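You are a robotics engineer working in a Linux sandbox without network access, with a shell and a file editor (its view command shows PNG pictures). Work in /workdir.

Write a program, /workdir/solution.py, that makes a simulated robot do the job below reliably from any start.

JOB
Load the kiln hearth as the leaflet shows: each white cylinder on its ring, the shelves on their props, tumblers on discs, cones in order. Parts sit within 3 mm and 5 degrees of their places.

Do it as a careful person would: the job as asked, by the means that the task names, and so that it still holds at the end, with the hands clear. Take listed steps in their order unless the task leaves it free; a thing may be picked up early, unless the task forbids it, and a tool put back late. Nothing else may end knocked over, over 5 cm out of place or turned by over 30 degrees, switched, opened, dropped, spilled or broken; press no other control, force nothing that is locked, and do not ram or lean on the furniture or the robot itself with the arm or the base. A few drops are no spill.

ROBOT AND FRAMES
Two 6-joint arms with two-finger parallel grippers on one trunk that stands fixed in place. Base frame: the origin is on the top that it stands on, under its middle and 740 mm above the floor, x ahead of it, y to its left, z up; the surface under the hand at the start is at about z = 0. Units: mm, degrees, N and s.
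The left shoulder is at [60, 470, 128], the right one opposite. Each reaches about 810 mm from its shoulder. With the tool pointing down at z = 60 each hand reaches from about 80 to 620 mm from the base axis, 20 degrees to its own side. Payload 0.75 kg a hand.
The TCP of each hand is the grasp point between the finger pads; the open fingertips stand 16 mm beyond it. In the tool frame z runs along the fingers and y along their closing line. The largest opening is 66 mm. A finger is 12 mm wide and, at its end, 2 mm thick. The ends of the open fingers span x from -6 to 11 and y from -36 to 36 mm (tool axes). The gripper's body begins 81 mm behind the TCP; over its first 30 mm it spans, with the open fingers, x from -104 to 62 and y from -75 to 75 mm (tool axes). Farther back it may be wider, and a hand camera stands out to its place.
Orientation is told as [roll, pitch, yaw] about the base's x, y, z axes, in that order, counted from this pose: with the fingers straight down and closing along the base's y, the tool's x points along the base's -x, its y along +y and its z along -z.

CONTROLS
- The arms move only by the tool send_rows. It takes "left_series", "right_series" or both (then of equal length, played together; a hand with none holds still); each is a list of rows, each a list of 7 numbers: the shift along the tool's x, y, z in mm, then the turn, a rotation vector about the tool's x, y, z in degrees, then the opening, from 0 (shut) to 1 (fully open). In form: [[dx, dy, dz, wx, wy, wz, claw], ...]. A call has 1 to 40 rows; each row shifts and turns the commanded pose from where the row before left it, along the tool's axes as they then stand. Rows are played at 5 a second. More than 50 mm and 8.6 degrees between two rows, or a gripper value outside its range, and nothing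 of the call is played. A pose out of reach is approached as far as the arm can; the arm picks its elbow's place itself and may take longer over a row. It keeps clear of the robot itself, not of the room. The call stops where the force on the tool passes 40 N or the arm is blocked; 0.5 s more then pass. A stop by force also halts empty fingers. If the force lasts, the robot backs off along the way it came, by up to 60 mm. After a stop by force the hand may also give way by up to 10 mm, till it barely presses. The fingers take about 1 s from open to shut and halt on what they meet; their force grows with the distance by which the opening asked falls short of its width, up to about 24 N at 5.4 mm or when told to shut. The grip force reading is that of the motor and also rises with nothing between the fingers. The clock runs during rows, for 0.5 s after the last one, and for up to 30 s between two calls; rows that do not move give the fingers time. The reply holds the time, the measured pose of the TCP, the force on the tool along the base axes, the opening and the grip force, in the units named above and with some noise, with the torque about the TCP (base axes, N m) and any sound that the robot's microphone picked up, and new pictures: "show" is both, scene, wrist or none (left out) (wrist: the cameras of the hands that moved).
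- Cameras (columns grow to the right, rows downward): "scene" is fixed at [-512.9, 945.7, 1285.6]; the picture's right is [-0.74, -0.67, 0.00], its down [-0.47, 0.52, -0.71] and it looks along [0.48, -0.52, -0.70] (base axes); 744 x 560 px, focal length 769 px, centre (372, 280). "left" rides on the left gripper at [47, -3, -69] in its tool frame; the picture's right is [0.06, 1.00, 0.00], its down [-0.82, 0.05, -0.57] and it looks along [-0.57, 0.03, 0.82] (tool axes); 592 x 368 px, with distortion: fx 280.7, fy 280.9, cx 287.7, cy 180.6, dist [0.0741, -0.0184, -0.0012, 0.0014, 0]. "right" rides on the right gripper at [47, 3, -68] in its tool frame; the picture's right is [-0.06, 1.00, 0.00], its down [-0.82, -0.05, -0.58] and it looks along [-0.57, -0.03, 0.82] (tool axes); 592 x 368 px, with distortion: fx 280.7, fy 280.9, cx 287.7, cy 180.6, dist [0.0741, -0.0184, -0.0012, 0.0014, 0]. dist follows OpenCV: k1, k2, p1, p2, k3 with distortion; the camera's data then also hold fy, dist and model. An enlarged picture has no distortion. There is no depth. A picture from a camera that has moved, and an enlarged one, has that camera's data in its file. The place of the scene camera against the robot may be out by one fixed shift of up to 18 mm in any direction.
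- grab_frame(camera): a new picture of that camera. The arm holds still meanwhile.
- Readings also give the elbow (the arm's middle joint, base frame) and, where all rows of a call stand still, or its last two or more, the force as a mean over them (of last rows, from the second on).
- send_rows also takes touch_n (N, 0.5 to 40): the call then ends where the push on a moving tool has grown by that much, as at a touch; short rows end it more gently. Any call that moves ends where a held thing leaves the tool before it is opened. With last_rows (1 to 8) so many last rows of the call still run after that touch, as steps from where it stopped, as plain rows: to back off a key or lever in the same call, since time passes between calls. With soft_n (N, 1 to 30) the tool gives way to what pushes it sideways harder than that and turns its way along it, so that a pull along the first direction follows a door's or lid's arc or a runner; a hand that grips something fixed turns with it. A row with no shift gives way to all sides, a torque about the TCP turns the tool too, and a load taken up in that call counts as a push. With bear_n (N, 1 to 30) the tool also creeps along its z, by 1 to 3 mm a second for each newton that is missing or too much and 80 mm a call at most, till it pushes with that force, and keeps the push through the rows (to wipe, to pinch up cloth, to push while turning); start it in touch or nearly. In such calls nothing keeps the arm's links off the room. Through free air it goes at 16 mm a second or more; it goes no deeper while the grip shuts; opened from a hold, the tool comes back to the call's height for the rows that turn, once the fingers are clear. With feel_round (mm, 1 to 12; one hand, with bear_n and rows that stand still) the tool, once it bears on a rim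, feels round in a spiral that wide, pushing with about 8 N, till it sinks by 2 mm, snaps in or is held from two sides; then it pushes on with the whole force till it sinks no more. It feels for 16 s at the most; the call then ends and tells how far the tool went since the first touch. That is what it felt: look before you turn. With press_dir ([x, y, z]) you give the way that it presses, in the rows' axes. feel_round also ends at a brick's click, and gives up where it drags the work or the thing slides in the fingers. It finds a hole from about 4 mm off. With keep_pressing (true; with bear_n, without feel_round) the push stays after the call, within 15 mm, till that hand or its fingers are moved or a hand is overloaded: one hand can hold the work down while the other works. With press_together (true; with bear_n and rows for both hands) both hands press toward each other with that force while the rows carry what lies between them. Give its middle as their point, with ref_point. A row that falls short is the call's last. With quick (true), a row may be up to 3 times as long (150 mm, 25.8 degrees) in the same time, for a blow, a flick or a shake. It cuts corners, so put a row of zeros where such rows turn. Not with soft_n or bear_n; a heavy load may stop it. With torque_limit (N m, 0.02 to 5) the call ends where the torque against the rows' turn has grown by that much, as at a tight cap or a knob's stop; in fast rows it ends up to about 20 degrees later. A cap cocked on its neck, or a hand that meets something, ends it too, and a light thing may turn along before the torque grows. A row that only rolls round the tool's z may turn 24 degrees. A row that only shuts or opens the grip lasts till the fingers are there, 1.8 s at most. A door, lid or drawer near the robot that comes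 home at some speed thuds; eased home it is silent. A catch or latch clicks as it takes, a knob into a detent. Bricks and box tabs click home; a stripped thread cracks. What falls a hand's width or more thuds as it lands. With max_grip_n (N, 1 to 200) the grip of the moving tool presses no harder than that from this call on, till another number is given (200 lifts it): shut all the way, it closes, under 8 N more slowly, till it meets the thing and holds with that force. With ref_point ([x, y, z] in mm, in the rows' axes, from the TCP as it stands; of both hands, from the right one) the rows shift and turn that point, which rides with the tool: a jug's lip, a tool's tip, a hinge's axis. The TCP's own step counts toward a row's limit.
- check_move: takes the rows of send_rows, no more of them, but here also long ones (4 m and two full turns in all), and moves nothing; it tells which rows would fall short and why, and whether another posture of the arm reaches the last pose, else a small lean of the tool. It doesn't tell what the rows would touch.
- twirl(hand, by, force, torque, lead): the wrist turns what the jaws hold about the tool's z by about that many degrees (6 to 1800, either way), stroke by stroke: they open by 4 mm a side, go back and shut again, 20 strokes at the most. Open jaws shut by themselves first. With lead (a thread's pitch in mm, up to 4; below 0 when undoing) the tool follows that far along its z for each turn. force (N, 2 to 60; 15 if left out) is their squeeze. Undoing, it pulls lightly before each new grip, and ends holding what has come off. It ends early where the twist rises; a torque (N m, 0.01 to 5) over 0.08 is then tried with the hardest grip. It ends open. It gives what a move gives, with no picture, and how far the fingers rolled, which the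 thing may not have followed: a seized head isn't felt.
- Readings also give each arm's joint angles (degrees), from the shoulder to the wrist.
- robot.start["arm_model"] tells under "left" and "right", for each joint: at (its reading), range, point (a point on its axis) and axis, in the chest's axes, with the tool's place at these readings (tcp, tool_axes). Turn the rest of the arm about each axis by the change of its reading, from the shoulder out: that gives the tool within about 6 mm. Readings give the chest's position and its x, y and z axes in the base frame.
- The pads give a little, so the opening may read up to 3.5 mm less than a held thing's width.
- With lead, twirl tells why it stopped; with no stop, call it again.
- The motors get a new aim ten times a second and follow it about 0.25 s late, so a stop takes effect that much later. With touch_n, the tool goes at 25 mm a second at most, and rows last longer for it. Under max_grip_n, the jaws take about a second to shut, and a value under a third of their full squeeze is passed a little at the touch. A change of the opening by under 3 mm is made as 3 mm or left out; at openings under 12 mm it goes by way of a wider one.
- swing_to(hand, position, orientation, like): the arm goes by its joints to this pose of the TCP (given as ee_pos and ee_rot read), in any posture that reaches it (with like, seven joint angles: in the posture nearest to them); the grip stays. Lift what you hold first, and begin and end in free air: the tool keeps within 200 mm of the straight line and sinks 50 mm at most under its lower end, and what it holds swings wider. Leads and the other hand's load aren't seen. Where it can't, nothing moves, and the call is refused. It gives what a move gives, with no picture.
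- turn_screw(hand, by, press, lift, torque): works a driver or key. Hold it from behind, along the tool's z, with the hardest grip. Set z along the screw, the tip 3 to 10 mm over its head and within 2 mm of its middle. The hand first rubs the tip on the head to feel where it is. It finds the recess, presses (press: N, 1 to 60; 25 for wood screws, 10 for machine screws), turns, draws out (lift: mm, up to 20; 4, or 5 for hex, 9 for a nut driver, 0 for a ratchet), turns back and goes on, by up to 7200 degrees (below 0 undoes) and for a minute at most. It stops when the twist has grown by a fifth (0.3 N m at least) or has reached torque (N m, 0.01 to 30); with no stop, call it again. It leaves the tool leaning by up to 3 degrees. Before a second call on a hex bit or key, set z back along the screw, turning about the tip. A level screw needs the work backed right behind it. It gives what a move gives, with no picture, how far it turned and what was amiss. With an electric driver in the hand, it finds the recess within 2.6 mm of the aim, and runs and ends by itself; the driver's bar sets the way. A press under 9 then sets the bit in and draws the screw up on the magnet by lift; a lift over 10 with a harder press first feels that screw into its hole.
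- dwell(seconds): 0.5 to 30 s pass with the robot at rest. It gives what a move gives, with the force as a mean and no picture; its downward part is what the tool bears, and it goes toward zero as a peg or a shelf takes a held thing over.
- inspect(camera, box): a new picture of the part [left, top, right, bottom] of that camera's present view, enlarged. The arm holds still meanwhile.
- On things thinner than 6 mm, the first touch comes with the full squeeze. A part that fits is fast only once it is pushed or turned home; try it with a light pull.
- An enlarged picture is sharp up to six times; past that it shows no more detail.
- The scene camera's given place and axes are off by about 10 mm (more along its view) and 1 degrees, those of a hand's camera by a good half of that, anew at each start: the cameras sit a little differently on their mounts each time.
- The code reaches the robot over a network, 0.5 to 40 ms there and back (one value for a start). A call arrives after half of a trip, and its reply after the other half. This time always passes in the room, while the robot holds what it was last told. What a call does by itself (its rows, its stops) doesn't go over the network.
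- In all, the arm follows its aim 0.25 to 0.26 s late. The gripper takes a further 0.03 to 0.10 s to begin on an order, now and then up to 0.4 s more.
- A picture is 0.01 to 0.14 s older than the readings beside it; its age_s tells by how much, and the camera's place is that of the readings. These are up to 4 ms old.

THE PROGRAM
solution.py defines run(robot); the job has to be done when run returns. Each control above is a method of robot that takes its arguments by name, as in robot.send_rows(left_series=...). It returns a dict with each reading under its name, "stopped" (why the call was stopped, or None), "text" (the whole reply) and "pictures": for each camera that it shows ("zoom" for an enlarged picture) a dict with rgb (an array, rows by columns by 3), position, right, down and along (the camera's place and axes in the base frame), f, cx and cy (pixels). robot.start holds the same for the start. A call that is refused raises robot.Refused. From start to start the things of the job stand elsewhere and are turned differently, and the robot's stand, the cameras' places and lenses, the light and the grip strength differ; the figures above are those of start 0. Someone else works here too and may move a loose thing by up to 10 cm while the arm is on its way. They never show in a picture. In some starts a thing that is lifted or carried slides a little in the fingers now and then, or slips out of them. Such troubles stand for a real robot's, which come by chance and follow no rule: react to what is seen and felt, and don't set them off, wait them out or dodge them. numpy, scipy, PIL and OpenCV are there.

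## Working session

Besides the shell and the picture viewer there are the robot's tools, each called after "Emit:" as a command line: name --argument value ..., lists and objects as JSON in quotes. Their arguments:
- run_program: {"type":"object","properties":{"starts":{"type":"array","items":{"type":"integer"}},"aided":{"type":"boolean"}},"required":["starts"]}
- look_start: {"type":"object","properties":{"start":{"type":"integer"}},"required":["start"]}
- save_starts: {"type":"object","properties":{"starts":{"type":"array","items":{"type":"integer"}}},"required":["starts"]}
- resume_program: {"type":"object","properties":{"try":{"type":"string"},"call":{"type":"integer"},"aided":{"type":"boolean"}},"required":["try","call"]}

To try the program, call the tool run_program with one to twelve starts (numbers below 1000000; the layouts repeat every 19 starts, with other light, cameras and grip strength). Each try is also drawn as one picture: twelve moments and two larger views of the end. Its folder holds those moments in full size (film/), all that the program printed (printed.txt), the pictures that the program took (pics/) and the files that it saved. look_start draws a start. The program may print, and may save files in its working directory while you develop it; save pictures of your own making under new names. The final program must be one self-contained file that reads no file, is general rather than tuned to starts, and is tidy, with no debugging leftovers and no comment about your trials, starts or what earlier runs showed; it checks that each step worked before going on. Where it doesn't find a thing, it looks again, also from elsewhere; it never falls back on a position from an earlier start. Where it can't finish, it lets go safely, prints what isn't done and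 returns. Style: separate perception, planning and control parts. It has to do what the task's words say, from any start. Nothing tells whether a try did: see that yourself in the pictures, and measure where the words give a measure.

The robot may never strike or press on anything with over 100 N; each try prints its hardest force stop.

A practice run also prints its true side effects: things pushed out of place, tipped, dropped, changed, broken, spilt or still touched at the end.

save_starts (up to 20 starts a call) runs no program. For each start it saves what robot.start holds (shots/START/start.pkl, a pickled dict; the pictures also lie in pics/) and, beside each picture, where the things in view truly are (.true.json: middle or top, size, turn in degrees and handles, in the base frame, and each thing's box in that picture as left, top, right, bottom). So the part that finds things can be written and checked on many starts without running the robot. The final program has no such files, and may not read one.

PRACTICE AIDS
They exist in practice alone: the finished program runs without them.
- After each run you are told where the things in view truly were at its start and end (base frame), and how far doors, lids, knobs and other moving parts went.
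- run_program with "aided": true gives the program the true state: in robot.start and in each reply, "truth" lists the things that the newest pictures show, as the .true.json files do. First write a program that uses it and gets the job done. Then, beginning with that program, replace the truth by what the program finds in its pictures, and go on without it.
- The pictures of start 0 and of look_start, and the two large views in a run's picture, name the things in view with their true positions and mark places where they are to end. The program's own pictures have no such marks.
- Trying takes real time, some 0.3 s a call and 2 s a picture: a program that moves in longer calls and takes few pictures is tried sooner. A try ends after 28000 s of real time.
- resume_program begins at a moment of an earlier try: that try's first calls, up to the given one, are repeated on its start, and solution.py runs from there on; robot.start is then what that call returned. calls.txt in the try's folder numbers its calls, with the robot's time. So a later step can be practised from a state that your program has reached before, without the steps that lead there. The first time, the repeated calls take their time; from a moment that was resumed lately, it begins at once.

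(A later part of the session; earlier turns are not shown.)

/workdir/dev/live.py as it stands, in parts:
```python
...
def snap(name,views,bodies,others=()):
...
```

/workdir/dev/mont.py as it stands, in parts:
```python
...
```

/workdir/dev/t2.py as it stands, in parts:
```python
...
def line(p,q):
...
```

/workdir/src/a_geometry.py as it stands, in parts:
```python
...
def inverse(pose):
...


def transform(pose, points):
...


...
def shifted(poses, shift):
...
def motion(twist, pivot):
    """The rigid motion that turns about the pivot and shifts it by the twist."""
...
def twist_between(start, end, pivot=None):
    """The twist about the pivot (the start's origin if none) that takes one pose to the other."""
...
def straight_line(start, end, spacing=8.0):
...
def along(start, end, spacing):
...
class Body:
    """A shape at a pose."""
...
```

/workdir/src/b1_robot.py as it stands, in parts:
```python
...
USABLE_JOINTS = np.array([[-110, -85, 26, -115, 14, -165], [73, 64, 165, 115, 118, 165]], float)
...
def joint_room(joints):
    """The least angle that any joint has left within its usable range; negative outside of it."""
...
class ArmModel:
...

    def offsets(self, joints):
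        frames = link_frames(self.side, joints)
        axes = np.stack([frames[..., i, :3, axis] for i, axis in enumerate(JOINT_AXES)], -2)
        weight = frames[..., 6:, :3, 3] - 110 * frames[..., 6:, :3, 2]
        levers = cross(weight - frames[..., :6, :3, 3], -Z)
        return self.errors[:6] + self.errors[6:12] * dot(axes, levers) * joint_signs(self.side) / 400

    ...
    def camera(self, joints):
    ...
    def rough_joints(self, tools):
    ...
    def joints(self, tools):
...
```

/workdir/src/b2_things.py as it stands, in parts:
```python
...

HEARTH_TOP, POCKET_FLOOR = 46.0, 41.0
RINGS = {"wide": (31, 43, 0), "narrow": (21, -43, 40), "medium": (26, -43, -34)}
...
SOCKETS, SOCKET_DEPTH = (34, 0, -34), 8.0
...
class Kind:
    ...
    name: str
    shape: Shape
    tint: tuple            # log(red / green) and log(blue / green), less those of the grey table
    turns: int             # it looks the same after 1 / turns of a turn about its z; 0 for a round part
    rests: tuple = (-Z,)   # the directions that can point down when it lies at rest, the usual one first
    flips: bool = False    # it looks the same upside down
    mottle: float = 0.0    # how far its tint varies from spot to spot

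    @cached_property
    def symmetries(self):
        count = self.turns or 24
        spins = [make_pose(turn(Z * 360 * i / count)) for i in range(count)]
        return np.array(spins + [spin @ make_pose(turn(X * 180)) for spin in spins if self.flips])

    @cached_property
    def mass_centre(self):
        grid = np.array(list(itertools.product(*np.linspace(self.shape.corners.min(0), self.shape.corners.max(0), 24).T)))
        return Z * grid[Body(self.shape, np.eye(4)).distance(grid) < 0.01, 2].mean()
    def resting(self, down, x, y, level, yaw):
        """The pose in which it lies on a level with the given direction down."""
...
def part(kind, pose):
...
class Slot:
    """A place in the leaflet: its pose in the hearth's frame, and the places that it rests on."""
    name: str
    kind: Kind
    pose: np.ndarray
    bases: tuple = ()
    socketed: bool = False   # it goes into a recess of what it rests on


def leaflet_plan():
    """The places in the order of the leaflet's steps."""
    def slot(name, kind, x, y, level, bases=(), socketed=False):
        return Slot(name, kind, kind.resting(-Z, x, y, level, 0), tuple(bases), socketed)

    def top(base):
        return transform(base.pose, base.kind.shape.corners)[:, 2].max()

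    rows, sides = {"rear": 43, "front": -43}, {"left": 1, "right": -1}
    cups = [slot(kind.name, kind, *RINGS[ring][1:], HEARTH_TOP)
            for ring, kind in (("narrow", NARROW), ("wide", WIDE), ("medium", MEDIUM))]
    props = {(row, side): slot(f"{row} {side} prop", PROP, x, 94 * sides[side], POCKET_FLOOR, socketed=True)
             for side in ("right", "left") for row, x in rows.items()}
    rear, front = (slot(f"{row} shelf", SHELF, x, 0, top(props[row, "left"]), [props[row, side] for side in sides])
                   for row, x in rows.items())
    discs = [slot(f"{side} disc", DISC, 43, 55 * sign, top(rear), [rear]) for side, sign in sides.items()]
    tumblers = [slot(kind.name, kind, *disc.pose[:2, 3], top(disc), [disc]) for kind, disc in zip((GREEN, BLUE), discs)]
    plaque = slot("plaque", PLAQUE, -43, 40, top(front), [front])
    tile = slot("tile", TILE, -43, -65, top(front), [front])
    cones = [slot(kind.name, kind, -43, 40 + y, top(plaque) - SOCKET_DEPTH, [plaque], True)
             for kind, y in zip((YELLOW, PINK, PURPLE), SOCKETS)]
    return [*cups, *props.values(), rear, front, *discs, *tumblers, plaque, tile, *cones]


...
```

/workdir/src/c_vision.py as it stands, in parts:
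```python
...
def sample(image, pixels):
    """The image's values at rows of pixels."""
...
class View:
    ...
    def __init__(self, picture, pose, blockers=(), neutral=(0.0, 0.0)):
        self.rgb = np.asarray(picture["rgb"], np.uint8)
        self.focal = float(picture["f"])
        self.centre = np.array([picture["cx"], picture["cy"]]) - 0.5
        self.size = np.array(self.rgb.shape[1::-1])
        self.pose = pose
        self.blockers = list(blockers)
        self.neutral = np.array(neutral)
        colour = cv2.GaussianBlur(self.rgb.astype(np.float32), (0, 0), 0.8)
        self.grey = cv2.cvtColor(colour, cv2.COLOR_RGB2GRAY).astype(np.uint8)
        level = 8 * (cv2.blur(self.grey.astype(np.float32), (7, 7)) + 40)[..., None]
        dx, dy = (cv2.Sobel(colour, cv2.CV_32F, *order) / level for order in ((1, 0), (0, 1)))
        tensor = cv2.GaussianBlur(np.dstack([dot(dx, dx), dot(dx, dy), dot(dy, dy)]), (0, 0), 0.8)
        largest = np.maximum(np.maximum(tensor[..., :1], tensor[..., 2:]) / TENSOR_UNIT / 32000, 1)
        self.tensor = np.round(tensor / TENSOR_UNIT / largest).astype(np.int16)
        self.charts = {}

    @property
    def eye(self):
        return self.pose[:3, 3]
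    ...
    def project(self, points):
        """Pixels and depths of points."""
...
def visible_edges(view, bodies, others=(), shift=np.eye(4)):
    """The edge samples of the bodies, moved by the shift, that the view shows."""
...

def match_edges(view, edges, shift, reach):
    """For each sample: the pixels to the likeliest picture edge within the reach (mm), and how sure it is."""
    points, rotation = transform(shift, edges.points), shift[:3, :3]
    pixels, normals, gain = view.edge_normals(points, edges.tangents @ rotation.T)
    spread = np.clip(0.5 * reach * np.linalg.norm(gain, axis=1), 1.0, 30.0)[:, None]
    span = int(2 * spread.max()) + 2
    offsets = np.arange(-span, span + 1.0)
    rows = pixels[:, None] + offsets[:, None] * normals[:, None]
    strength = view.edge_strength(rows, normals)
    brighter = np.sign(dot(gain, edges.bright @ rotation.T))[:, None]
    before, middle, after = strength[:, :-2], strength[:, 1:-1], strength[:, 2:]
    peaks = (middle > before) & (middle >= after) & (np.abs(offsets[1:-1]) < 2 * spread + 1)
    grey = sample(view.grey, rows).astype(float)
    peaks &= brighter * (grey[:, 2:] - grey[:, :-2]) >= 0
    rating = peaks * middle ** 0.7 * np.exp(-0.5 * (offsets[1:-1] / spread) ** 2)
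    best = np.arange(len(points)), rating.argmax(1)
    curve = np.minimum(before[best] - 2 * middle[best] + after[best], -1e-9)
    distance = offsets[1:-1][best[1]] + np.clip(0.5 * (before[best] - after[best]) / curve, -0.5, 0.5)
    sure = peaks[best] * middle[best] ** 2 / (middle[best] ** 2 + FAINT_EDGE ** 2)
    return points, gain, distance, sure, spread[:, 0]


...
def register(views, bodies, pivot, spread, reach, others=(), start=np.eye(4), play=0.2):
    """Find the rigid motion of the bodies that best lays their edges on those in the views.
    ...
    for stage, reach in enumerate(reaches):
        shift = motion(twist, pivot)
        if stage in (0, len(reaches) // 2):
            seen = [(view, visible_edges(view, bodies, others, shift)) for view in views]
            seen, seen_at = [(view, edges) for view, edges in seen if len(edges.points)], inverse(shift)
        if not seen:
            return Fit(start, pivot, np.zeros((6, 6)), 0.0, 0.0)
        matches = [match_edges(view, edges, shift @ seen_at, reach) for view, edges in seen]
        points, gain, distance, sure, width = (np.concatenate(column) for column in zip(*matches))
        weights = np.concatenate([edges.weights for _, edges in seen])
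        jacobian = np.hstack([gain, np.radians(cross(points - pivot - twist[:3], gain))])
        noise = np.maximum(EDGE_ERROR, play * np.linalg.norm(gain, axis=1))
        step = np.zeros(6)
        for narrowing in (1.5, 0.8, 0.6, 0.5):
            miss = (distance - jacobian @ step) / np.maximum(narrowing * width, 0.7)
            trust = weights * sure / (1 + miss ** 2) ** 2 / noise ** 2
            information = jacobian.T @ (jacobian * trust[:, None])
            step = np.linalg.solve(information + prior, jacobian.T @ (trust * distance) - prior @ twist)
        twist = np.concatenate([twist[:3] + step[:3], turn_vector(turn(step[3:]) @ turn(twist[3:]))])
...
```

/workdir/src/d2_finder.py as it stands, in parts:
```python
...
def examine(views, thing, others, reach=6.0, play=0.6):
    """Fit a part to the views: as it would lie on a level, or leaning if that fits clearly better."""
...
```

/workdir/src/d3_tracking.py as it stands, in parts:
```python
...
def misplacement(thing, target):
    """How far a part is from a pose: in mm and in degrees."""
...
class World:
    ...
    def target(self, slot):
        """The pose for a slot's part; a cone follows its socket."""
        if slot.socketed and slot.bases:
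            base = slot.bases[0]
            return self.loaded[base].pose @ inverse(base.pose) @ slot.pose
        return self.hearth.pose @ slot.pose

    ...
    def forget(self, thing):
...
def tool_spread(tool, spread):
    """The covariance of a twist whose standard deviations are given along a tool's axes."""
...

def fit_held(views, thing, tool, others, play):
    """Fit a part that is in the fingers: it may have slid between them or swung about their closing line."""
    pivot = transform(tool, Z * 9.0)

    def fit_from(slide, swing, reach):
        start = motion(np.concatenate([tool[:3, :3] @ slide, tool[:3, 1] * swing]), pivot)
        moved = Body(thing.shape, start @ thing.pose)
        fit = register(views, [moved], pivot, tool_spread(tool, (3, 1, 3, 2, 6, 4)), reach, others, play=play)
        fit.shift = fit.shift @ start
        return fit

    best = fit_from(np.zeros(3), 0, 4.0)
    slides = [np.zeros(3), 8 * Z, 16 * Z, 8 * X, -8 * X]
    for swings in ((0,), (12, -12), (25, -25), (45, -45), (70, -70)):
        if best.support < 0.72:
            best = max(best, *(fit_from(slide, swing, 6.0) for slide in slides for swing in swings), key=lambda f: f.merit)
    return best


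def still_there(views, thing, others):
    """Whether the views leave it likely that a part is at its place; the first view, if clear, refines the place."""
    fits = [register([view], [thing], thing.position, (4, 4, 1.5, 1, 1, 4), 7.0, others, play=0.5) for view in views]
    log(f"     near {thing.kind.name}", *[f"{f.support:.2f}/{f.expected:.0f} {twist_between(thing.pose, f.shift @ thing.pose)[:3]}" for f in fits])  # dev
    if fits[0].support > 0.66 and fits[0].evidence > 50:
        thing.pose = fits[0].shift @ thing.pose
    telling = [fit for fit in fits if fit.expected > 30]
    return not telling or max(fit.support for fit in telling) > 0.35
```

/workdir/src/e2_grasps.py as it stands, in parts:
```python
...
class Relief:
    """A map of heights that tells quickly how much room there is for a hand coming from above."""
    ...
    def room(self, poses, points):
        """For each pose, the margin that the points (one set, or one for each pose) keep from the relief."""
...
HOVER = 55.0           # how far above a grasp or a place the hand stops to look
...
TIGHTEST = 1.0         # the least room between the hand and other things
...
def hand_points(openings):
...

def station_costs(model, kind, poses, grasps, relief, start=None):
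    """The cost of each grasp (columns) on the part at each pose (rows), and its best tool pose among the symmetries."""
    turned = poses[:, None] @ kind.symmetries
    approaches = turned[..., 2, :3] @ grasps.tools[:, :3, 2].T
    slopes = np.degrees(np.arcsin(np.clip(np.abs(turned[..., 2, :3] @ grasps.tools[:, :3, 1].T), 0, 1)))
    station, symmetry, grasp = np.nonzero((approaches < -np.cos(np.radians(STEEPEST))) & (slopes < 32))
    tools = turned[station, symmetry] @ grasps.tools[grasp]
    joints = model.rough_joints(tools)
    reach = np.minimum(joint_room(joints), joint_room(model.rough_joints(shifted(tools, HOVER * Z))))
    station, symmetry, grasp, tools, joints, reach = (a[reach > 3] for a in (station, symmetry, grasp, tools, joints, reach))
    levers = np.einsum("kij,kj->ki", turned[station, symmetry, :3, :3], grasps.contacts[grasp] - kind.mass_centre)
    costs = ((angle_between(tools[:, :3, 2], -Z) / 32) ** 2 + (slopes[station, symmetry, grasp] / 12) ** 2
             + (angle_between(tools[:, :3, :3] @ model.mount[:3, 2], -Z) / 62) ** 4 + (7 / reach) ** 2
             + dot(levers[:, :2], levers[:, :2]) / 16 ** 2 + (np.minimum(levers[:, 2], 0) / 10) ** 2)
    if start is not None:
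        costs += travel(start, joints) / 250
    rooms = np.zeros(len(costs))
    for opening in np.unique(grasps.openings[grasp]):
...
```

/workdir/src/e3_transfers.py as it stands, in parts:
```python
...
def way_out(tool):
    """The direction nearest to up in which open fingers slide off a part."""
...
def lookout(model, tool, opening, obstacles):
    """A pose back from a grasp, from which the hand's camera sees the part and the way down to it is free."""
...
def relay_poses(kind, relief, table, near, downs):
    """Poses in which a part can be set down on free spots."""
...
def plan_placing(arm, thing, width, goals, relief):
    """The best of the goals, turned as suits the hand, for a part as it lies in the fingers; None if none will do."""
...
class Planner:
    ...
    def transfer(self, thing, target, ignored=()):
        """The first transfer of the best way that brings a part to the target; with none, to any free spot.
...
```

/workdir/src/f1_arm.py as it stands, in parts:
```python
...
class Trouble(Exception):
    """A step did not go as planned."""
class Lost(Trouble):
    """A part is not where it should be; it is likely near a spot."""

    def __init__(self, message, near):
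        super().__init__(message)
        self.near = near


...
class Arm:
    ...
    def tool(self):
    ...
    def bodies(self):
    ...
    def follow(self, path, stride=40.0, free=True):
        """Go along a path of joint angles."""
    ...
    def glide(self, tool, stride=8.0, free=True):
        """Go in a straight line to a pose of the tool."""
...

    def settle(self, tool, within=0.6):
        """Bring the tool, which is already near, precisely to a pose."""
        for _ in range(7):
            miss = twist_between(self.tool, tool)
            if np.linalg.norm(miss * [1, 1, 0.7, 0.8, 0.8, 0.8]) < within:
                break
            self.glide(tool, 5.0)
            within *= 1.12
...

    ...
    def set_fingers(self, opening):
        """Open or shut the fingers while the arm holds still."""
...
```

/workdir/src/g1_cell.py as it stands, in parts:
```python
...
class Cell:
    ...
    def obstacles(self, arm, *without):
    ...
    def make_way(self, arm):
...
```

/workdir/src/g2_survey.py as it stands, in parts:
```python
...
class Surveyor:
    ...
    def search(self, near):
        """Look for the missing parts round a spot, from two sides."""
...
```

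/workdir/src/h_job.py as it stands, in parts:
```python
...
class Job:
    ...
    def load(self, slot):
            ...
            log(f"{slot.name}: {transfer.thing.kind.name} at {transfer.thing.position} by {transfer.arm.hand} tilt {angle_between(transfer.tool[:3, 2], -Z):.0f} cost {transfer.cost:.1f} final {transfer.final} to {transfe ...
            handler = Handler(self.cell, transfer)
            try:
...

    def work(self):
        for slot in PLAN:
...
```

Emit:
resume_program --try "015_start16" --call 107

```text
start 16: the program ran to its end; ended at 165 s after 26 calls; force stops 0; side effects: none; picture: runs/017_start16/film.png
truly, at the start (base frame, mm): kiln hearth middle [356.0, 36.0, 23.0], turned -87.0 degrees; shelf prop middle [293.0, 250.0, 47.0], turned -142.0 degrees; shelf prop middle [161.0, 336.0, 38.0], turned 56.0 degrees; shelf prop middle [205.0, 129.0, 38.0], turned 17.0 degrees; shelf prop middle [251.0, 340.0, 47.0], turned 52.0 degrees; narrow porcelain cylinder middle [503.0, -350.0, 39.0], turned -57.0 degrees; medium porcelain cylinder middle [434.0, -411.0, 32.0], turned -85.0 degrees; wide porcelain cylinder middle [490.0, -256.0, 33.0], turned 48.0 degrees; kiln shelf middle [462.0, 325.0, 22.0], turned -90.0 degrees; firing disc middle [94.0, -190.0, 4.0], turned 135.0 degrees; dipped tumbler middle [337.0, -194.0, 35.0], turned -7.0 degrees; kiln shelf middle [372.0, 325.0, 22.0], turned -90.0 degrees; firing disc middle [309.0, -464.0, 4.0], turned 116.0 degrees; dipped tumbler middle [382.0, -262.0, 35.0], turned -90.0 degrees; cone plaque middle [254.0, -215.0, 16.0], turned 86.0 degrees; witness cone middle [191.0, -466.0, 30.0], turned -169.0 degrees
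truly, at the end (base frame, mm): kiln hearth middle [356.0, 36.0, 23.0], turned -87.0 degrees; shelf prop middle [293.0, 250.0, 47.0], turned -142.0 degrees; shelf prop middle [161.0, 336.0, 38.0], turned 56.0 degrees; shelf prop middle [205.0, 129.0, 38.0], turned 17.0 degrees; shelf prop middle [251.0, 340.0, 47.0], turned 52.0 degrees; narrow porcelain cylinder middle [330.0, 68.0, 76.0], turned -52.0 degrees; medium porcelain cylinder middle [434.0, -411.0, 32.0], turned -85.0 degrees; wide porcelain cylinder middle [490.0, -256.0, 33.0], turned 48.0 degrees; kiln shelf middle [462.0, 325.0, 22.0], turned -90.0 degrees; firing disc middle [94.0, -190.0, 4.0], turned 135.0 degrees; dipped tumbler middle [337.0, -194.0, 35.0], turned -7.0 degrees; kiln shelf middle [372.0, 325.0, 22.0], turned -90.0 degrees; firing disc middle [309.0, -464.0, 4.0], turned 116.0 degrees; dipped tumbler middle [382.0, -262.0, 35.0], turned -90.0 degrees; cone plaque middle [254.0, -215.0, 16.0], turned 86.0 degrees; witness cone middle [191.0, -466.0, 30.0], turned -169.0 degrees
^^^^^^^^^^^^^^^^^^^^^^^^^^^^^^^^^^^^
  File "/workdir/src/f1_arm.py", line 102, in glide
    raise Trouble(f"the {self.hand} arm can't reach that far")
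lib.Trouble: the right arm can't reach that far

loaded 0
```

```bash
cd /workdir && grep -v "  found" runs/017_start16/log.txt | cut -c1-160 | head -32; python3 dev/mont.py 3 592x368 $(ls runs/017_start16/snap/*.jpg | tail -9)
```

```text
[0] RESUME /workdir/runs/015_start16/ck/107.pkl
[107] CHECKPOINT t=132 cpu=1 mem=126
[107] narrow cylinder: narrow cylinder at [ 512.04 -345.52   39.5 ] by right tilt 20 cost 1.8 final True to [332.47  77.45  76.  ]
[109]    sight [ 0.76 -0.06 -0.07 -0.11  0.29 -0.01] sup 0.76 ev 50
[111]      near pink cone 0.81/75 [0.46 0.09 0.05] 0.80/112 [-0.29  0.15  0.05]
[111]      near blue tumbler 0.93/40 [0.18 0.12 0.35] 0.82/125 [ 0.08 -0.26 -0.7 ]
[111]      near medium cylinder 0.88/57 [ 0.14 -0.05  0.09] 0.87/129 [ 0.09 -0.14 -0.49]
[111]      near wide cylinder 0.71/46 [ 0.82 -1.23 -0.56] 0.84/159 [ 0.03 -0.06 -0.43]
[113]    sight [-0.18  0.03 -0.17 -0.16  0.1  -0.  ] sup 0.70 ev 49
[114]    settled after 1 [ 0.58 -0.23 -0.35 -0.16 -0.21  0.07]
[116]    sight [ 0.08 -0.33 -0.4  -0.35  0.04  0.  ] sup 0.71 ev 51
[117]    settled after 1 [-0.11 -0.97  0.02 -0.01 -0.16 -0.07]
[118]    at grasp [ 0.04  0.95 -1.14  0.08  0.12 -0.15]
[119]    gap 34.9 of 36.0 [ 0.04  0.95 -1.14  0.08  0.12 -0.15]
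[121]    held [-0.65 -0.37 -0.22  1.02 -0.19  1.28] sup 0.68 ev 48 gap 34.9
[123]    held [-0.23  0.1  -0.08 -0.44  0.1  -0.72] sup 0.52 ev 37 gap 34.9
[125]    drift [ 0.02 -0.16 -0.28  0.08  0.08 -0.05] sup 0.79 ev 250
[126]    held [ 0.52 -0.23  0.15  0.67  3.87  1.17] sup 0.60 ev 52 gap 34.9
[129]    drift [-0.09 -0.27 -0.49 -0.01 -0.02 -0.04] sup 0.82 ev 233
[130]    held [ 1.22  0.08 -0.57 -0.15  4.27  0.95] sup 0.64 ev 63 gap 34.9
[131]    settled after 0 [-0.04 -0.29  0.66  0.05 -0.06 -0.08]
[131]    above goal [-0.01 -0.27  3.67  0.05 -0.06 -0.08]
[132]    at goal [ 0.61  0.34  2.5   0.26 -0.14 -0.18] [-10.1 -16.8  -4.6]
[133] Traceback (most recent call last):
  File "solution.py", line 7, in run
    job.work()
    ~~~~~~~~^^
  File "/workdir/src/h_job.py", line 46, in work
    self.load(slot)
    ~~~~~~~~~^^^^^^
  File "/workdir/src/h_job.py", line 31, in load
    handler.run(slot)
```

View /workdir/pics/m.png

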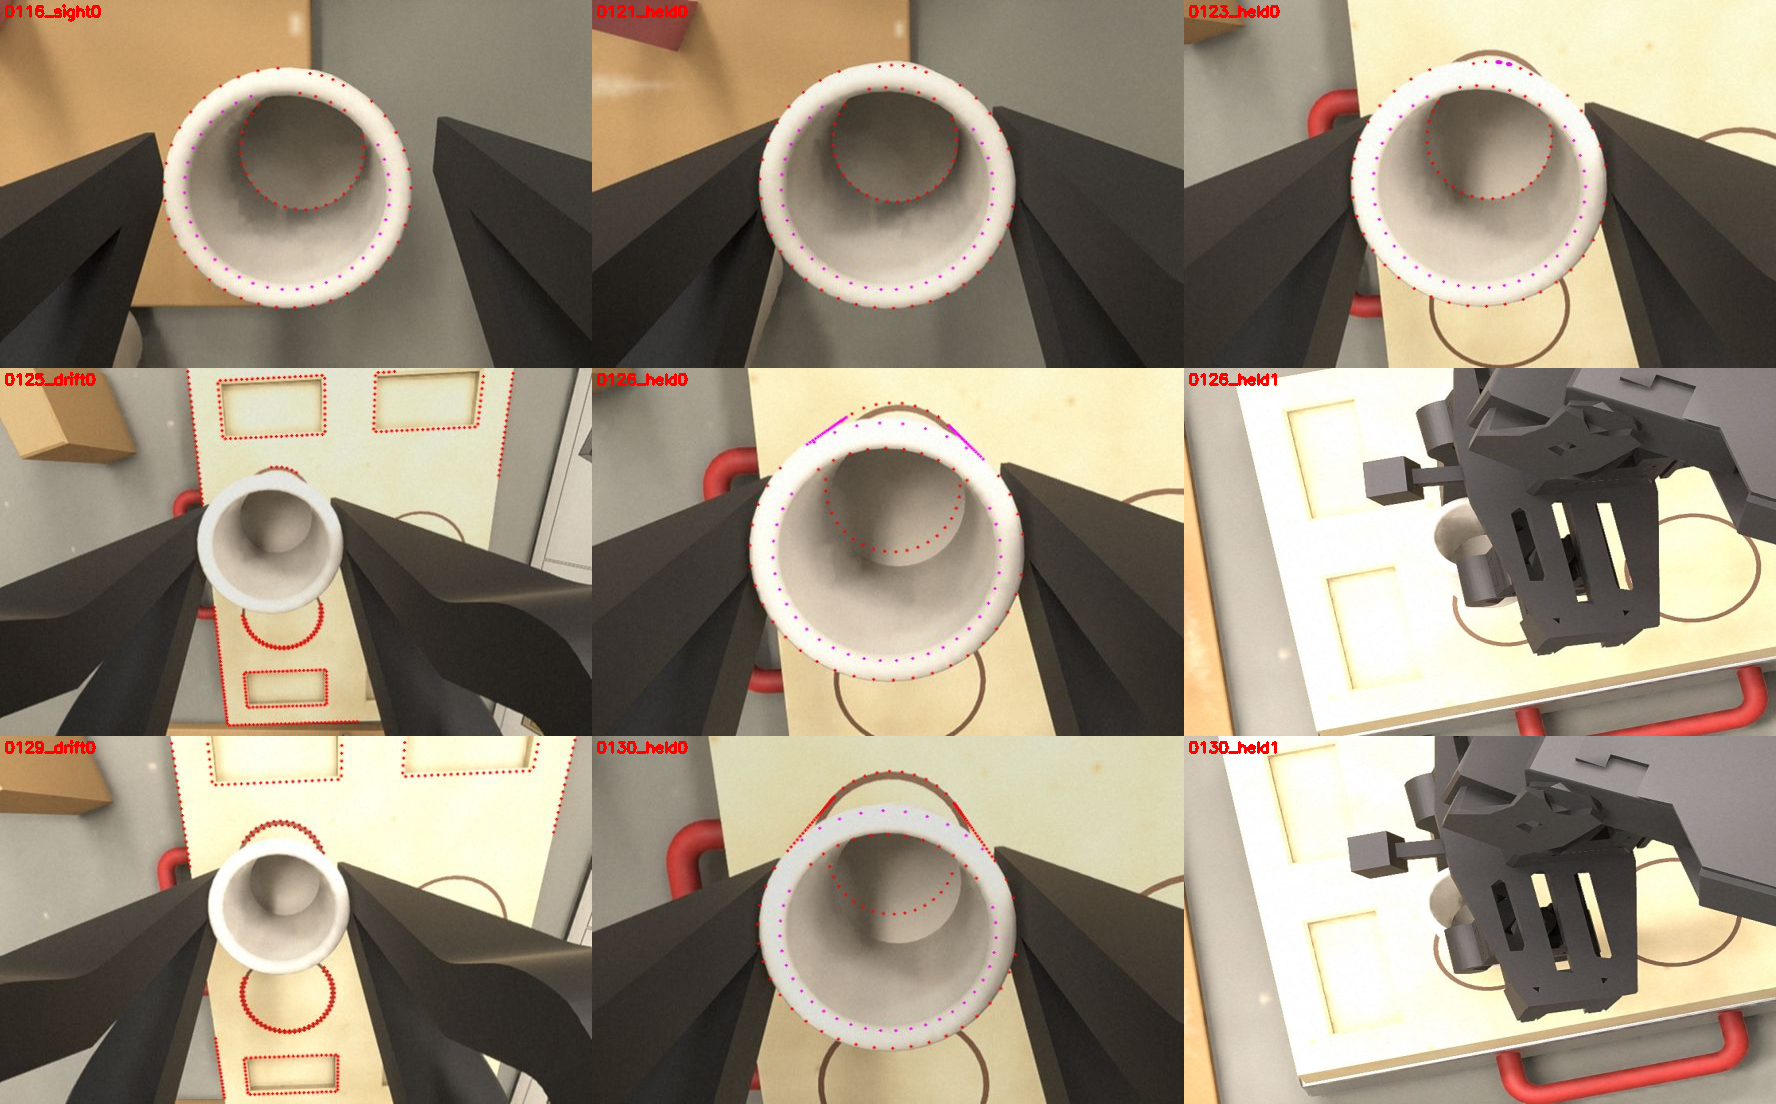

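```bash
cd /workdir && python3 - <<'E'
p='/workdir/src/c_vision.py'; s=open(p).read()
s=s.replace('''        self.charts = {}

    @property
    def eye''','''        self.blanked = np.zeros_like(self.grey)
        self.charts = {}

    @property
    def eye''')
s=s.replace('''def match_edges(view''','''def blank_edges(view, bodies, others):
    """Blank the edges of known bodies in a view, lest they be taken for those of a part in front of them."""
    for body in bodies:
        edges = visible_edges(view, [body], [other for other in [*bodies, *others] if other is not body])
        if len(edges.points):
            ends = edges.points[:, None] + edges.tangents[:, None] * [[-0.55], [0.55]] * body.shape.spacing
            pixels, depth = view.project(ends)
            width = int(max(4.0, 0.8 * view.focal / depth.mean()))
            cv2.polylines(view.blanked, list(np.round(8 * pixels).astype(np.int32)), False, 1, width, shift=3)


def match_edges(view''')
s=s.replace('''    """For each sample: the pixels to the likeliest picture edge within the reach (mm), and how sure it is."""''',
'''    """For each sample: the pixels to the likeliest picture edge within the reach (mm), how sure it is, and its weight."""''')
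s=s.replace('''    peaks &= brighter * (grey[:, 2:] - grey[:, :-2]) >= 0
''','''    free = sample(view.blanked, rows) == 0
    peaks &= (brighter * (grey[:, 2:] - grey[:, :-2]) >= 0) & free[:, 1:-1]
''')
s=s.replace("return points, gain, distance, sure, spread[:, 0]","return points, gain, distance, sure, spread[:, 0], edges.weights * free[:, span]")
s=s.replace('''        points, gain, distance, sure, width = (np.concatenate(column) for column in zip(*matches))
        weights = np.concatenate([edges.weights for _, edges in seen])
''','''        points, gain, distance, sure, width, weights = (np.concatenate(column) for column in zip(*matches))
''')
open(p,'w').write(s)

p='/workdir/src/b1_robot.py'; s=open(p).read()
s=s.replace('''    def offsets(self, joints):''','''    def moved(self, shift):
        """The same model with a correction in the base frame."""
        model = copy.copy(self)
        model.base = shift @ self.base
        return model

    def offsets(self, joints):''')
open(p,'w').write(s)

p='/workdir/src/d3_tracking.py'; s=open(p).read()
i=s.index("def fit_held("); j=s.index("def still_there(")
s=s[:i]+'''def fit_held(views, thing, tool, others):
    """Fit a part in the fingers: as it lay before, unless it has clearly slid or swung about their closing line."""
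    pivot = transform(tool, Z * 9.0)

    def fit_from(slide, swing, spread, reach):
        start = motion(np.concatenate([tool[:3, :3] @ slide, tool[:3, 1] * swing]), pivot)
        fit = register(views, [Body(thing.shape, start @ thing.pose)], pivot, tool_spread(tool, spread), reach, others)
        fit.shift = fit.shift @ start
        return fit

    loose, slides = (3, 0.7, 3, 1.5, 6, 3), [np.zeros(3), 8 * Z, 16 * Z, 8 * X, -8 * X]
    steady = fit_from(slides[0], 0, (0.03,) * 6, 0.0)
    moved = max((fit_from(slides[0], 0, loose, reach) for reach in (1.5, 4.0)), key=lambda fit: fit.merit)
    for swings in ((0,), (12, -12), (25, -25), (45, -45), (70, -70)):
        if max(steady.support, moved.support) < 0.55:
            moved = max(moved, *(fit_from(slide, swing, loose, 6.0) for slide in slides for swing in swings),
                        key=lambda fit: fit.merit)
    log(f"   held steady {steady.support:.2f}/{steady.evidence:.0f} moved {moved.support:.2f}/{moved.evidence:.0f}", twist_between(np.eye(4), inverse(tool) @ moved.shift @ tool, 9 * Z), "TAKEN" if moved.merit > steady.merit + 3 + 0.12 * steady.expected else "")  # dev
    return moved if moved.merit > steady.merit + 3 + 0.12 * steady.expected else steady


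def fit_resting(views, thing, others, reach):
    """Fit a part at rest: right where it is thought to be, unless it clearly fits better within the reach."""
    near, far = (examine(views, thing, others, distance, 0.25) for distance in (1.5, reach))
    return far if far.fit.merit > near.fit.merit + 0.06 * near.fit.expected else near


'''+s[j:]
open(p,'w').write(s)

p='/workdir/src/e2_grasps.py'; s=open(p).read()
s=s.replace('''    reach = np.minimum(joint_room(joints), joint_room(model.rough_joints(shifted(tools, HOVER * Z))))
''','''    reach = np.minimum(leeway(joints), leeway(model.rough_joints(shifted(tools, HOVER * Z))))
''')
s=s.replace("(a[reach > 3] for a in","(a[reach > 1.5] for a in")
s=s.replace('''def station_costs(''','''def leeway(joints):
    """The joints' room; that of a nearly straight elbow counts for less, as it yields little reach."""
    return np.fmin(joint_room(joints), 0.4 * (joints[:, 2] - USABLE_JOINTS[0, 2]))


def station_costs(''')
open(p,'w').write(s)

p='/workdir/src/f1_arm.py'; s=open(p).read()
s=s.replace('''    def settle(self''','''    def back_off(self, shift):
        """Go by a shift, or by as much of it as can be reached."""
        path = self.model.joints(straight_line(self.tool, shifted(self.tool, shift)))[1:]
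        path = path[np.cumsum(np.isnan(path[:, 0])) == 0]
        if len(path):
            self.follow(path, 10.0, free=False)

    def settle(self''')
open(p,'w').write(s)
E
cat > src/g3_handling.py <<'E'


# ======================================================================================================
# Control: picking and placing, guided by the cameras
# ======================================================================================================

class Handler:
    """Carries out one transfer."""

    def __init__(self, cell, transfer, slot):
        self.cell, self.world, self.transfer, self.slot = cell, cell.world, transfer, slot
        self.arm, self.thing = transfer.arm, transfer.thing
        self.camera, self.calibrated = cell.cameras[self.arm], self.arm.model
        self.width, self.opening = float(transfer.grasp.widths), float(transfer.grasp.openings)
        self.origin = self.thing.pose
        self.grip = None   # the tool's pose in the frame of the part, while that is held

    @property
    def others(self):
        return self.world.bodies(self.thing)

    def lose(self, thing, why):
        self.world.forget(thing)
        raise Lost(f"the {thing.kind.name} {why}", thing.position)

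    def check_surroundings(self, spot):
        """Make sure that the loose parts round a spot are still where they were."""
        near = [other for other in self.world.loose
                if other is not self.thing and np.linalg.norm(other.position - spot) < 200]
        if near:
            points = np.vstack([other.corners for other in near])
            views = [self.camera.view(points, 1.1), self.cell.scene.view(points, 1.1)]
            for other in near:
                if not still_there(views, other, self.world.bodies(other)):
                    self.lose(other, "is no longer where it was")

    def sight_resting(self, views, reach):
        thing = self.thing
        found = fit_resting(views, thing, self.others, reach)
        log(f"   sight {twist_between(thing.pose, found.part.pose)} sup {found.fit.support:.2f} ev {found.fit.evidence:.0f} col {found.colour:.2f}"); snap("sight", views, [found.part], self.others)  # dev
        if found.fit.support < 0.4 and found.fit.expected > 25:
            self.lose(thing, "is not where it should be")
        thing.pose = found.part.pose

    def close_up(self, padding=1.4):
        return [self.camera.view(self.thing.corners, padding)]

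    def approach(self):
        """Bring the open fingers round the part; returns the grasp in the part's frame."""
        arm, thing, cell = self.arm, self.thing, self.cell
        grip = inverse(thing.pose) @ self.transfer.tool
        cell.make_way(arm)
        arm.asked_opening = self.opening
        cell.go(arm, arm.model.joints(lookout(arm.model, self.transfer.tool, self.opening, cell.obstacles(arm))))
        self.sight_resting(self.close_up(1.8), 8.0)
        self.check_surroundings(thing.position)
        if Relief(self.others).room((thing.pose @ grip)[None], hand_points([self.opening])[0])[0] < 0.6 * TIGHTEST:
            raise Trouble(f"there is no room for that grasp on the {thing.kind.name}")
        up = way_out(thing.pose @ grip)
        arm.glide(shifted(thing.pose @ grip, HOVER * up), 20.0)
        self.sight_resting(self.close_up(), 4.0)
        arm.settle(shifted(thing.pose @ grip, HOVER * up), 1.2)
        arm.glide(shifted(thing.pose @ grip, 4 * up), 10.0)
        self.sight_resting(self.close_up(), 3.0)
        arm.settle(shifted(thing.pose @ grip, 4 * up), 0.9)
        arm.glide(thing.pose @ grip, 3.0, free=False)
        log("   at grasp", twist_between(thing.pose @ grip, arm.tool))  # dev
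        return grip

    def pick(self):
        arm, thing, grip = self.arm, self.thing, self.approach()
        arm.set_fingers(0)
        log(f"   gap {arm.opening:.1f} of {self.width:.1f}", twist_between(thing.pose @ grip, arm.tool))  # dev
        if not arm.holding or abs(arm.opening + 1.5 - self.width) > 7:
            raise Trouble(f"the fingers missed the {thing.kind.name}")
        closing = arm.tool[:3, 1]
        centred = Body(thing.shape, shifted(thing.pose, closing * (closing @ twist_between(thing.pose @ grip, arm.tool)[:3])))
        views = self.close_up()
        fit = register(views, [centred], centred.position, (0.7, 0.7, 0.3, 0.5, 0.5, 1.5), 1.5, self.others)
        log(f"   closed {twist_between(np.eye(4), inverse(arm.tool) @ fit.shift @ arm.tool, 9 * Z)} sup {fit.support:.2f} ev {fit.evidence:.0f}"); snap("closed", views, [Body(thing.shape, fit.shift @ centred.pose)], self.others)  # dev
        self.origin = thing.pose = fit.shift @ centred.pose
        self.grip = inverse(thing.pose) @ arm.tool
        self.move_part(shifted(thing.pose, HOVER * Z), 9.0)
        self.sight_held(self.close_up())

    def track(self):
        self.thing.pose = self.arm.tool @ inverse(self.grip)

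    def move_part(self, pose, stride, within=None, free=True):
        """Take the held part in a straight line to a pose, and settle it there if a tolerance is given."""
        try:
            self.arm.glide(pose @ self.grip, stride, free)
            if within:
                self.arm.settle(pose @ self.grip, within)
        finally:
            self.track()

    def sight_held(self, views):
        arm, thing = self.arm, self.thing
        if not arm.holding:
            raise Trouble(f"the {thing.kind.name} slipped out")
        self.track()
        fit = fit_held(views, thing, arm.tool, self.others)
        snap("held", views, [Body(thing.shape, fit.shift @ thing.pose)], self.others)  # dev
        if fit.support > 0.4:
            thing.pose = fit.shift @ thing.pose
            self.grip = inverse(thing.pose) @ arm.tool

    def look_over_load(self, goal):
        """Line the arm's model up with the hearth and its load; returns both cameras' views of the part there."""
        arm, load = self.arm, self.world.load
        others = self.world.bodies(*load)
        views = [*self.close_up(), self.camera.view(np.vstack([body.corners for body in load]), 1.0)]
        fit = register(views, load, goal[:3, 3], (1.0, 1.0, 1.0, 0.3, 0.3, 0.3), 2.5, others)
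        log(f"   drift {twist_between(np.eye(4), fit.shift, goal[:3, 3])} sup {fit.support:.2f} ev {fit.evidence:.0f}"); snap("drift", views[1:], [Body(b.shape, fit.shift @ b.pose) for b in load], others)  # dev
        if fit.support > 0.45:
            arm.model = arm.model.moved(inverse(fit.shift))
        views = [views[0], self.cell.scene.view(self.thing.corners, 1.3)]
        views[0].move(self.camera.pose)
        for view in views:
            blank_edges(view, load, others)
        return views

    def bring_above(self, goals):
        """Carry the part over the best of the goals; returns that goal, turned as suits the hand."""
        arm, thing, relief = self.arm, self.thing, Relief(self.others)
        for _ in range(4):
            goal = plan_placing(arm, thing, self.width, goals, relief)
            if goal is None:
                break
            above = shifted(goal, HOVER * Z)
            if np.linalg.norm(twist_between(thing.pose, above)) < 10:
                return goal
            self.cell.go(arm, arm.model.joints(above @ self.grip), thing)
            self.sight_held(self.close_up())
        raise Trouble(f"the {thing.kind.name} can't be set down as it is held")

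    def place(self, goals, on_load):
        """Set the part down at one of the goals, let go, and see where it has come to rest."""
        arm, thing, goal = self.arm, self.thing, self.bring_above(goals)

        def look():
            return self.look_over_load(goal) if on_load else self.close_up()

        depth = self.slot.depth if on_load else 0.0
        if not on_load:
            self.check_surroundings(goal[:3, 3])
        for height, stride, within in ((depth + 12, 10.0, None), (depth + 3, 5.0, 0.6)):
            self.sight_held(look())
            self.move_part(shifted(goal, height * Z), stride, within)
        log("   above goal", twist_between(goal, thing.pose))  # dev
        self.move_part(shifted(goal, -0.8 * Z), 3.0, free=False)
        log("   at goal", twist_between(goal, thing.pose), arm.force)  # dev
        arm.set_fingers(self.opening)
        thing.pose, self.grip = goal, None
        arm.back_off(HOVER * way_out(arm.tool))
        self.sight_resting(look(), 5.0)

    def put_aside(self):
        """Get rid of the held part: on a free spot, or else where it was taken."""
        thing, relief = self.thing, Relief(self.others)
        self.arm.back_off(0.5 * HOVER * Z)
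        self.track()
        for downs in ([-Z], thing.kind.rests[1:2], None):
            goals = self.origin[None] if downs is None else relay_poses(thing.kind, relief, self.world.table, thing.position, downs)
            try:
                return self.place(goals, False)
            except Trouble as trouble:
                log("   put aside:", trouble)  # dev
                if self.grip is None or not self.arm.holding:
                    raise

    def recover(self):
        """After trouble, leave the hand empty and clear of the part."""
        arm = self.arm
        if self.grip is not None and arm.holding:
            return self.put_aside()
        if arm.holding:
            arm.set_fingers(self.opening)
        arm.back_off(HOVER * way_out(arm.tool))
        if self.grip is not None:
            self.lose(self.thing, "slipped out")

    def run(self):
        try:
            self.pick()
            self.place(self.transfer.goal[None], self.transfer.final)
        except Trouble as trouble:
            log("TROUBLE", trouble)  # dev
            self.recover()
            raise
        finally:
            self.arm.model = self.calibrated
E
python3 - <<'E'
p='/workdir/src/c_vision.py'; s=open(p).read()
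s=s.replace('''    @cached_property
    def clear(self):''','''    def move(self, pose):
        """Correct a hand camera's pose; the fingers go along."""
        shift, self.pose = pose @ inverse(self.pose), pose
        self.blockers = [Body(body.shape, shift @ body.pose) for body in self.blockers]

    @cached_property
    def clear(self):''')
open(p,'w').write(s)
p='/workdir/src/b2_things.py'; s=open(p).read()
s=s.replace("    socketed: bool = False   # it goes into a recess of what it rests on","    depth: float = 0.0   # of the recess that it goes into")
s=s.replace('''    def slot(name, kind, x, y, level, bases=(), socketed=False):
        return Slot(name, kind, kind.resting(-Z, x, y, level, 0), tuple(bases), socketed)''','''    def slot(name, kind, x, y, level, bases=(), depth=0.0):
        return Slot(name, kind, kind.resting(-Z, x, y, level - depth, 0), tuple(bases), depth)''')
s=s.replace("94 * sides[side], POCKET_FLOOR, socketed=True)","94 * sides[side], HEARTH_TOP, (), POCKET_DEPTH)")
s=s.replace("top(plaque) - SOCKET_DEPTH, [plaque], True)","top(plaque), [plaque], SOCKET_DEPTH)")
s=s.replace("HEARTH_TOP, POCKET_FLOOR = 46.0, 41.0","HEARTH_TOP, POCKET_DEPTH = 46.0, 5.0")
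open(p,'w').write(s)
p='/workdir/src/d3_tracking.py'; s=open(p).read()
s=s.replace("if slot.socketed and slot.bases:","if slot.depth and slot.bases:")
open(p,'w').write(s)
p='/workdir/src/h_job.py'; s=open(p).read()
i=s.index("            handler = Handler"); j=s.index("    def work(")
s=s[:i]+'''            try:
                Handler(self.cell, transfer, slot).run()
            except Lost as lost:
                log("LOST", lost)  # dev
                self.surveyor.search(lost.near)
                continue
            except Trouble:
                self.planner.failures.append(transfer)
                continue
            if transfer.final:
                distance, angle = misplacement(transfer.thing, self.world.target(slot))
                log(f"RESULT {slot.name} {distance:.1f} mm {angle:.1f} deg")  # dev
                if distance < 6 and angle < 4:
                    self.world.loaded[slot] = transfer.thing
                    return
        raise Trouble(f"the {slot.name} is not in its place")

'''+s[j:]
open(p,'w').write(s)
E
cd dev; python3 -c "import lib"; grep -n "POCKET_FLOOR\|socketed" ../src/*
```

```text
(no output)
```

Emit:
resume_program --try "015_start16" --call 107

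```text
start 16: the program ran to its end; ended at 522 s after 342 calls; force stops 0; side effects: none; picture: runs/018_start16/film.png
truly, at the start (base frame, mm): kiln hearth middle [356.0, 36.0, 23.0], turned -87.0 degrees; shelf prop middle [293.0, 250.0, 47.0], turned -142.0 degrees; shelf prop middle [161.0, 336.0, 38.0], turned 56.0 degrees; shelf prop middle [205.0, 129.0, 38.0], turned 17.0 degrees; shelf prop middle [251.0, 340.0, 47.0], turned 52.0 degrees; narrow porcelain cylinder middle [503.0, -350.0, 39.0], turned -57.0 degrees; medium porcelain cylinder middle [434.0, -411.0, 32.0], turned -85.0 degrees; wide porcelain cylinder middle [490.0, -256.0, 33.0], turned 48.0 degrees; kiln shelf middle [462.0, 325.0, 22.0], turned -90.0 degrees; firing disc middle [94.0, -190.0, 4.0], turned 135.0 degrees; dipped tumbler middle [337.0, -194.0, 35.0], turned -7.0 degrees; kiln shelf middle [372.0, 325.0, 22.0], turned -90.0 degrees; firing disc middle [309.0, -464.0, 4.0], turned 116.0 degrees; dipped tumbler middle [382.0, -262.0, 35.0], turned -90.0 degrees; cone plaque middle [254.0, -215.0, 16.0], turned 86.0 degrees; witness cone middle [191.0, -466.0, 30.0], turned -169.0 degrees
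truly, at the end (base frame, mm): kiln hearth middle [356.0, 36.0, 23.0], turned -87.0 degrees; shelf prop middle [419.0, -56.0, 79.0], turned -87.0 degrees; shelf prop middle [325.0, 128.0, 79.0], turned -87.0 degrees; shelf prop middle [333.0, -59.0, 79.0], turned 93.0 degrees; shelf prop middle [411.0, 132.0, 79.0], turned -87.0 degrees; narrow porcelain cylinder middle [327.0, 76.0, 76.0], turned -43.0 degrees; medium porcelain cylinder middle [331.0, 2.0, 73.0], turned 94.0 degrees; wide porcelain cylinder middle [416.0, 39.0, 70.0], turned 47.0 degrees; kiln shelf middle [329.0, 34.0, 121.0], turned -87.0 degrees; firing disc middle [412.0, 94.0, 130.0], turned 112.0 degrees; dipped tumbler middle [337.0, -194.0, 35.0], turned -7.0 degrees; kiln shelf middle [414.0, 38.0, 121.0], turned 93.0 degrees; firing disc middle [309.0, -464.0, 4.0], turned 116.0 degrees; dipped tumbler middle [382.0, -262.0, 35.0], turned -90.0 degrees; cone plaque middle [254.0, -215.0, 16.0], turned 86.0 degrees; witness cone middle [428.0, -320.0, 39.0], turned -180.0 degrees
r.next_transfer(slot)
  File "/workdir/src/e3_transfers.py", line 145, in next_transfer
    raise Trouble(f"no grasp was found for the {slot.name}")
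lib.Trouble: no grasp was found for the right disc

loaded 10
```

```bash
cd /workdir && ls runs/018_start16; grep -v "  found\|  near\|settled" runs/018_start16/log.txt | cut -c1-150 | sed -E 's/ +/ /g' | head -48
```

```text
calls.pkl
calls.txt
ck
film
film.png
log.txt
pics
printed.txt
snap
solution.py
[0] RESUME /workdir/runs/015_start16/ck/107.pkl
[107] CHECKPOINT t=132 cpu=1 mem=125
[107] narrow cylinder: narrow cylinder at [ 512.04 -345.52 39.5 ] by right tilt 30 cost 2.8 final True to [332.47 77.45 76. ]
[109] sight [ 0.84 -0.13 -0.26 0.16 0.2 -0.12] sup 0.72 ev 56 col 0.87
[113] sight [-0.33 0.09 -0.14 0.03 0.18 -0.09] sup 0.73 ev 57 col 0.88
[117] sight [ 0.1 -0.07 -0.43 -0.26 0.11 0.18] sup 0.73 ev 57 col 0.89
[120] at grasp [ 0.54 -0.21 0.19 0.02 0.02 -0.12]
[121] gap 33.9 of 36.0 [ 0.64 -0. 0.3 0. -0.07 -0.07]
[122] closed [ 0.03 0.79 -0.03 0.81 -0.26 0.53] sup 0.66 ev 46
[124] held steady 0.17/12 moved 0.67/46 [-1.85 0.01 2.48 -0.37 1.43 -0.83] TAKEN
[126] held steady 0.10/7 moved 0.54/37 [-1.92 0.09 2.94 -0.08 1.42 -0.16] TAKEN
[128] drift [-0.17 -0.06 -0.27 0.07 0.03 -0.05] sup 0.79 ev 317
[129] held steady 0.45/46 moved 0.43/45 [-0.17 0.09 0.45 0.04 -0.1 0.04] 
[132] drift [ 0.18 -0.01 -0.05 -0.01 0.06 -0.01] sup 0.79 ev 212
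[133] held steady 0.50/48 moved 0.50/49 [-0.16 0.15 0.43 0.07 -0.06 0.12] 
[136] above goal [-0.51 0.23 2.62 -0.01 -0.14 -0. ]
[137] at goal [-0.94 0.71 0.18 -0.03 0.04 0.09] [0.9 2. 1.5]
[141] drift [-0.04 0.06 -0.06 0.02 -0.01 0.02] sup 0.80 ev 313
[142] sight [ 0.24 1.7 -1.03 -0.25 -0.01 0.06] sup 0.71 ev 55 col 0.95
[142] RESULT narrow cylinder 2.0 mm 0.2 deg
[142] CHECKPOINT t=171 cpu=3 mem=158
[142] wide cylinder: wide cylinder at [ 499.21 -251.44 33.87] by right tilt 30 cost 2.9 final True to [420.56 42.3 70. ]
[144] sight [-0.26 -0.16 -0.78 -0.38 0.12 0.16] sup 0.78 ev 101 col 0.91
[148] sight [-0.16 -0.05 -0.08 0.07 -0.06 -0.01] sup 0.75 ev 97 col 0.88
[152] sight [ 0.18 0.13 -0.22 0.02 -0.36 0.06] sup 0.73 ev 94 col 0.90
[154] at grasp [ 0.69 -0.11 0.36 -0.12 -0.05 -0.11]
[155] gap 55.0 of 56.0 [ 0.17 0.28 0.23 -0.01 0.02 -0.06]
[156] closed [-0.13 0.84 -0.27 0.08 0.01 0.05] sup 0.69 ev 89
[158] held steady 0.69/89 moved 0.69/89 [-0.01 0.01 0.07 0.04 0.05 0.1 ] 
[160] held steady 0.59/77 moved 0.65/84 [-0.17 -0.02 0.18 0.37 -0.63 0.89] 
[162] drift [-0.03 0.19 0.47 0.1 -0.54 0.1 ] sup 0.72 ev 313
[163] held steady 0.52/90 moved 0.55/95 [-0.19 -0.06 0.27 0.25 -0.93 0.47] 
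[166] drift [-0.12 0.01 -0.27 -0.03 0.36 -0.02] sup 0.77 ev 163
[167] held steady 0.54/91 moved 0.57/96 [-0.13 -0.07 0.14 0.28 0.14 0.64] 
[172] above goal [ 0.07 -0.07 2.04 0.01 0.01 -0.09]
[173] at goal [ 0.49 -0.14 -0.24 0.07 -0.18 0.02] [ 1.8 2.6 -1. ]
[177] drift [ 0.06 -0.06 -0.15 0.06 -0.08 -0.07] sup 0.76 ev 333
[178] sight [ 1.76 0.65 -0.62 -0.42 0.06 -1.17] sup 0.59 ev 97 col 0.91
[178] RESULT wide cylinder 2.0 mm 0.4 deg
[178] CHECKPOINT t=207 cpu=5 mem=166
[178] medium cylinder: medium cylinder at [ 443.53 -407.18 31.92] by right tilt 2 cost 1.6 final True to [336.59 3.56 73. ]
[180] sight [-0.12 0.32 0.3 -0.56 0.01 1.38] sup 0.72 ev 66 col 0.81
[184] sight [ 0.07 0.11 -0.07 -0.13 -0.01 -0.71] sup 0.72 ev 74 col 0.82
[187] sight [-0.22 0.04 -0.08 0.3 0.02 1.11] sup 0.64 ev 64 col 0.83
[190] at grasp [-0.88 -0.08 -0.32 -0.04 0.06 0.15]
[191] gap 45.1 of 46.0 [-0.78 -0.08 -0.22 -0.04 0.06 0.15]
[192] closed [-0.15 -0.6 -0.04 0.09 -0.17 0.28] sup 0.55 ev 55
[194] held steady 0.53/52 moved 0.51/54 [ 1.19 0. -0.93 -0.26 6.31 -0.41] 
```

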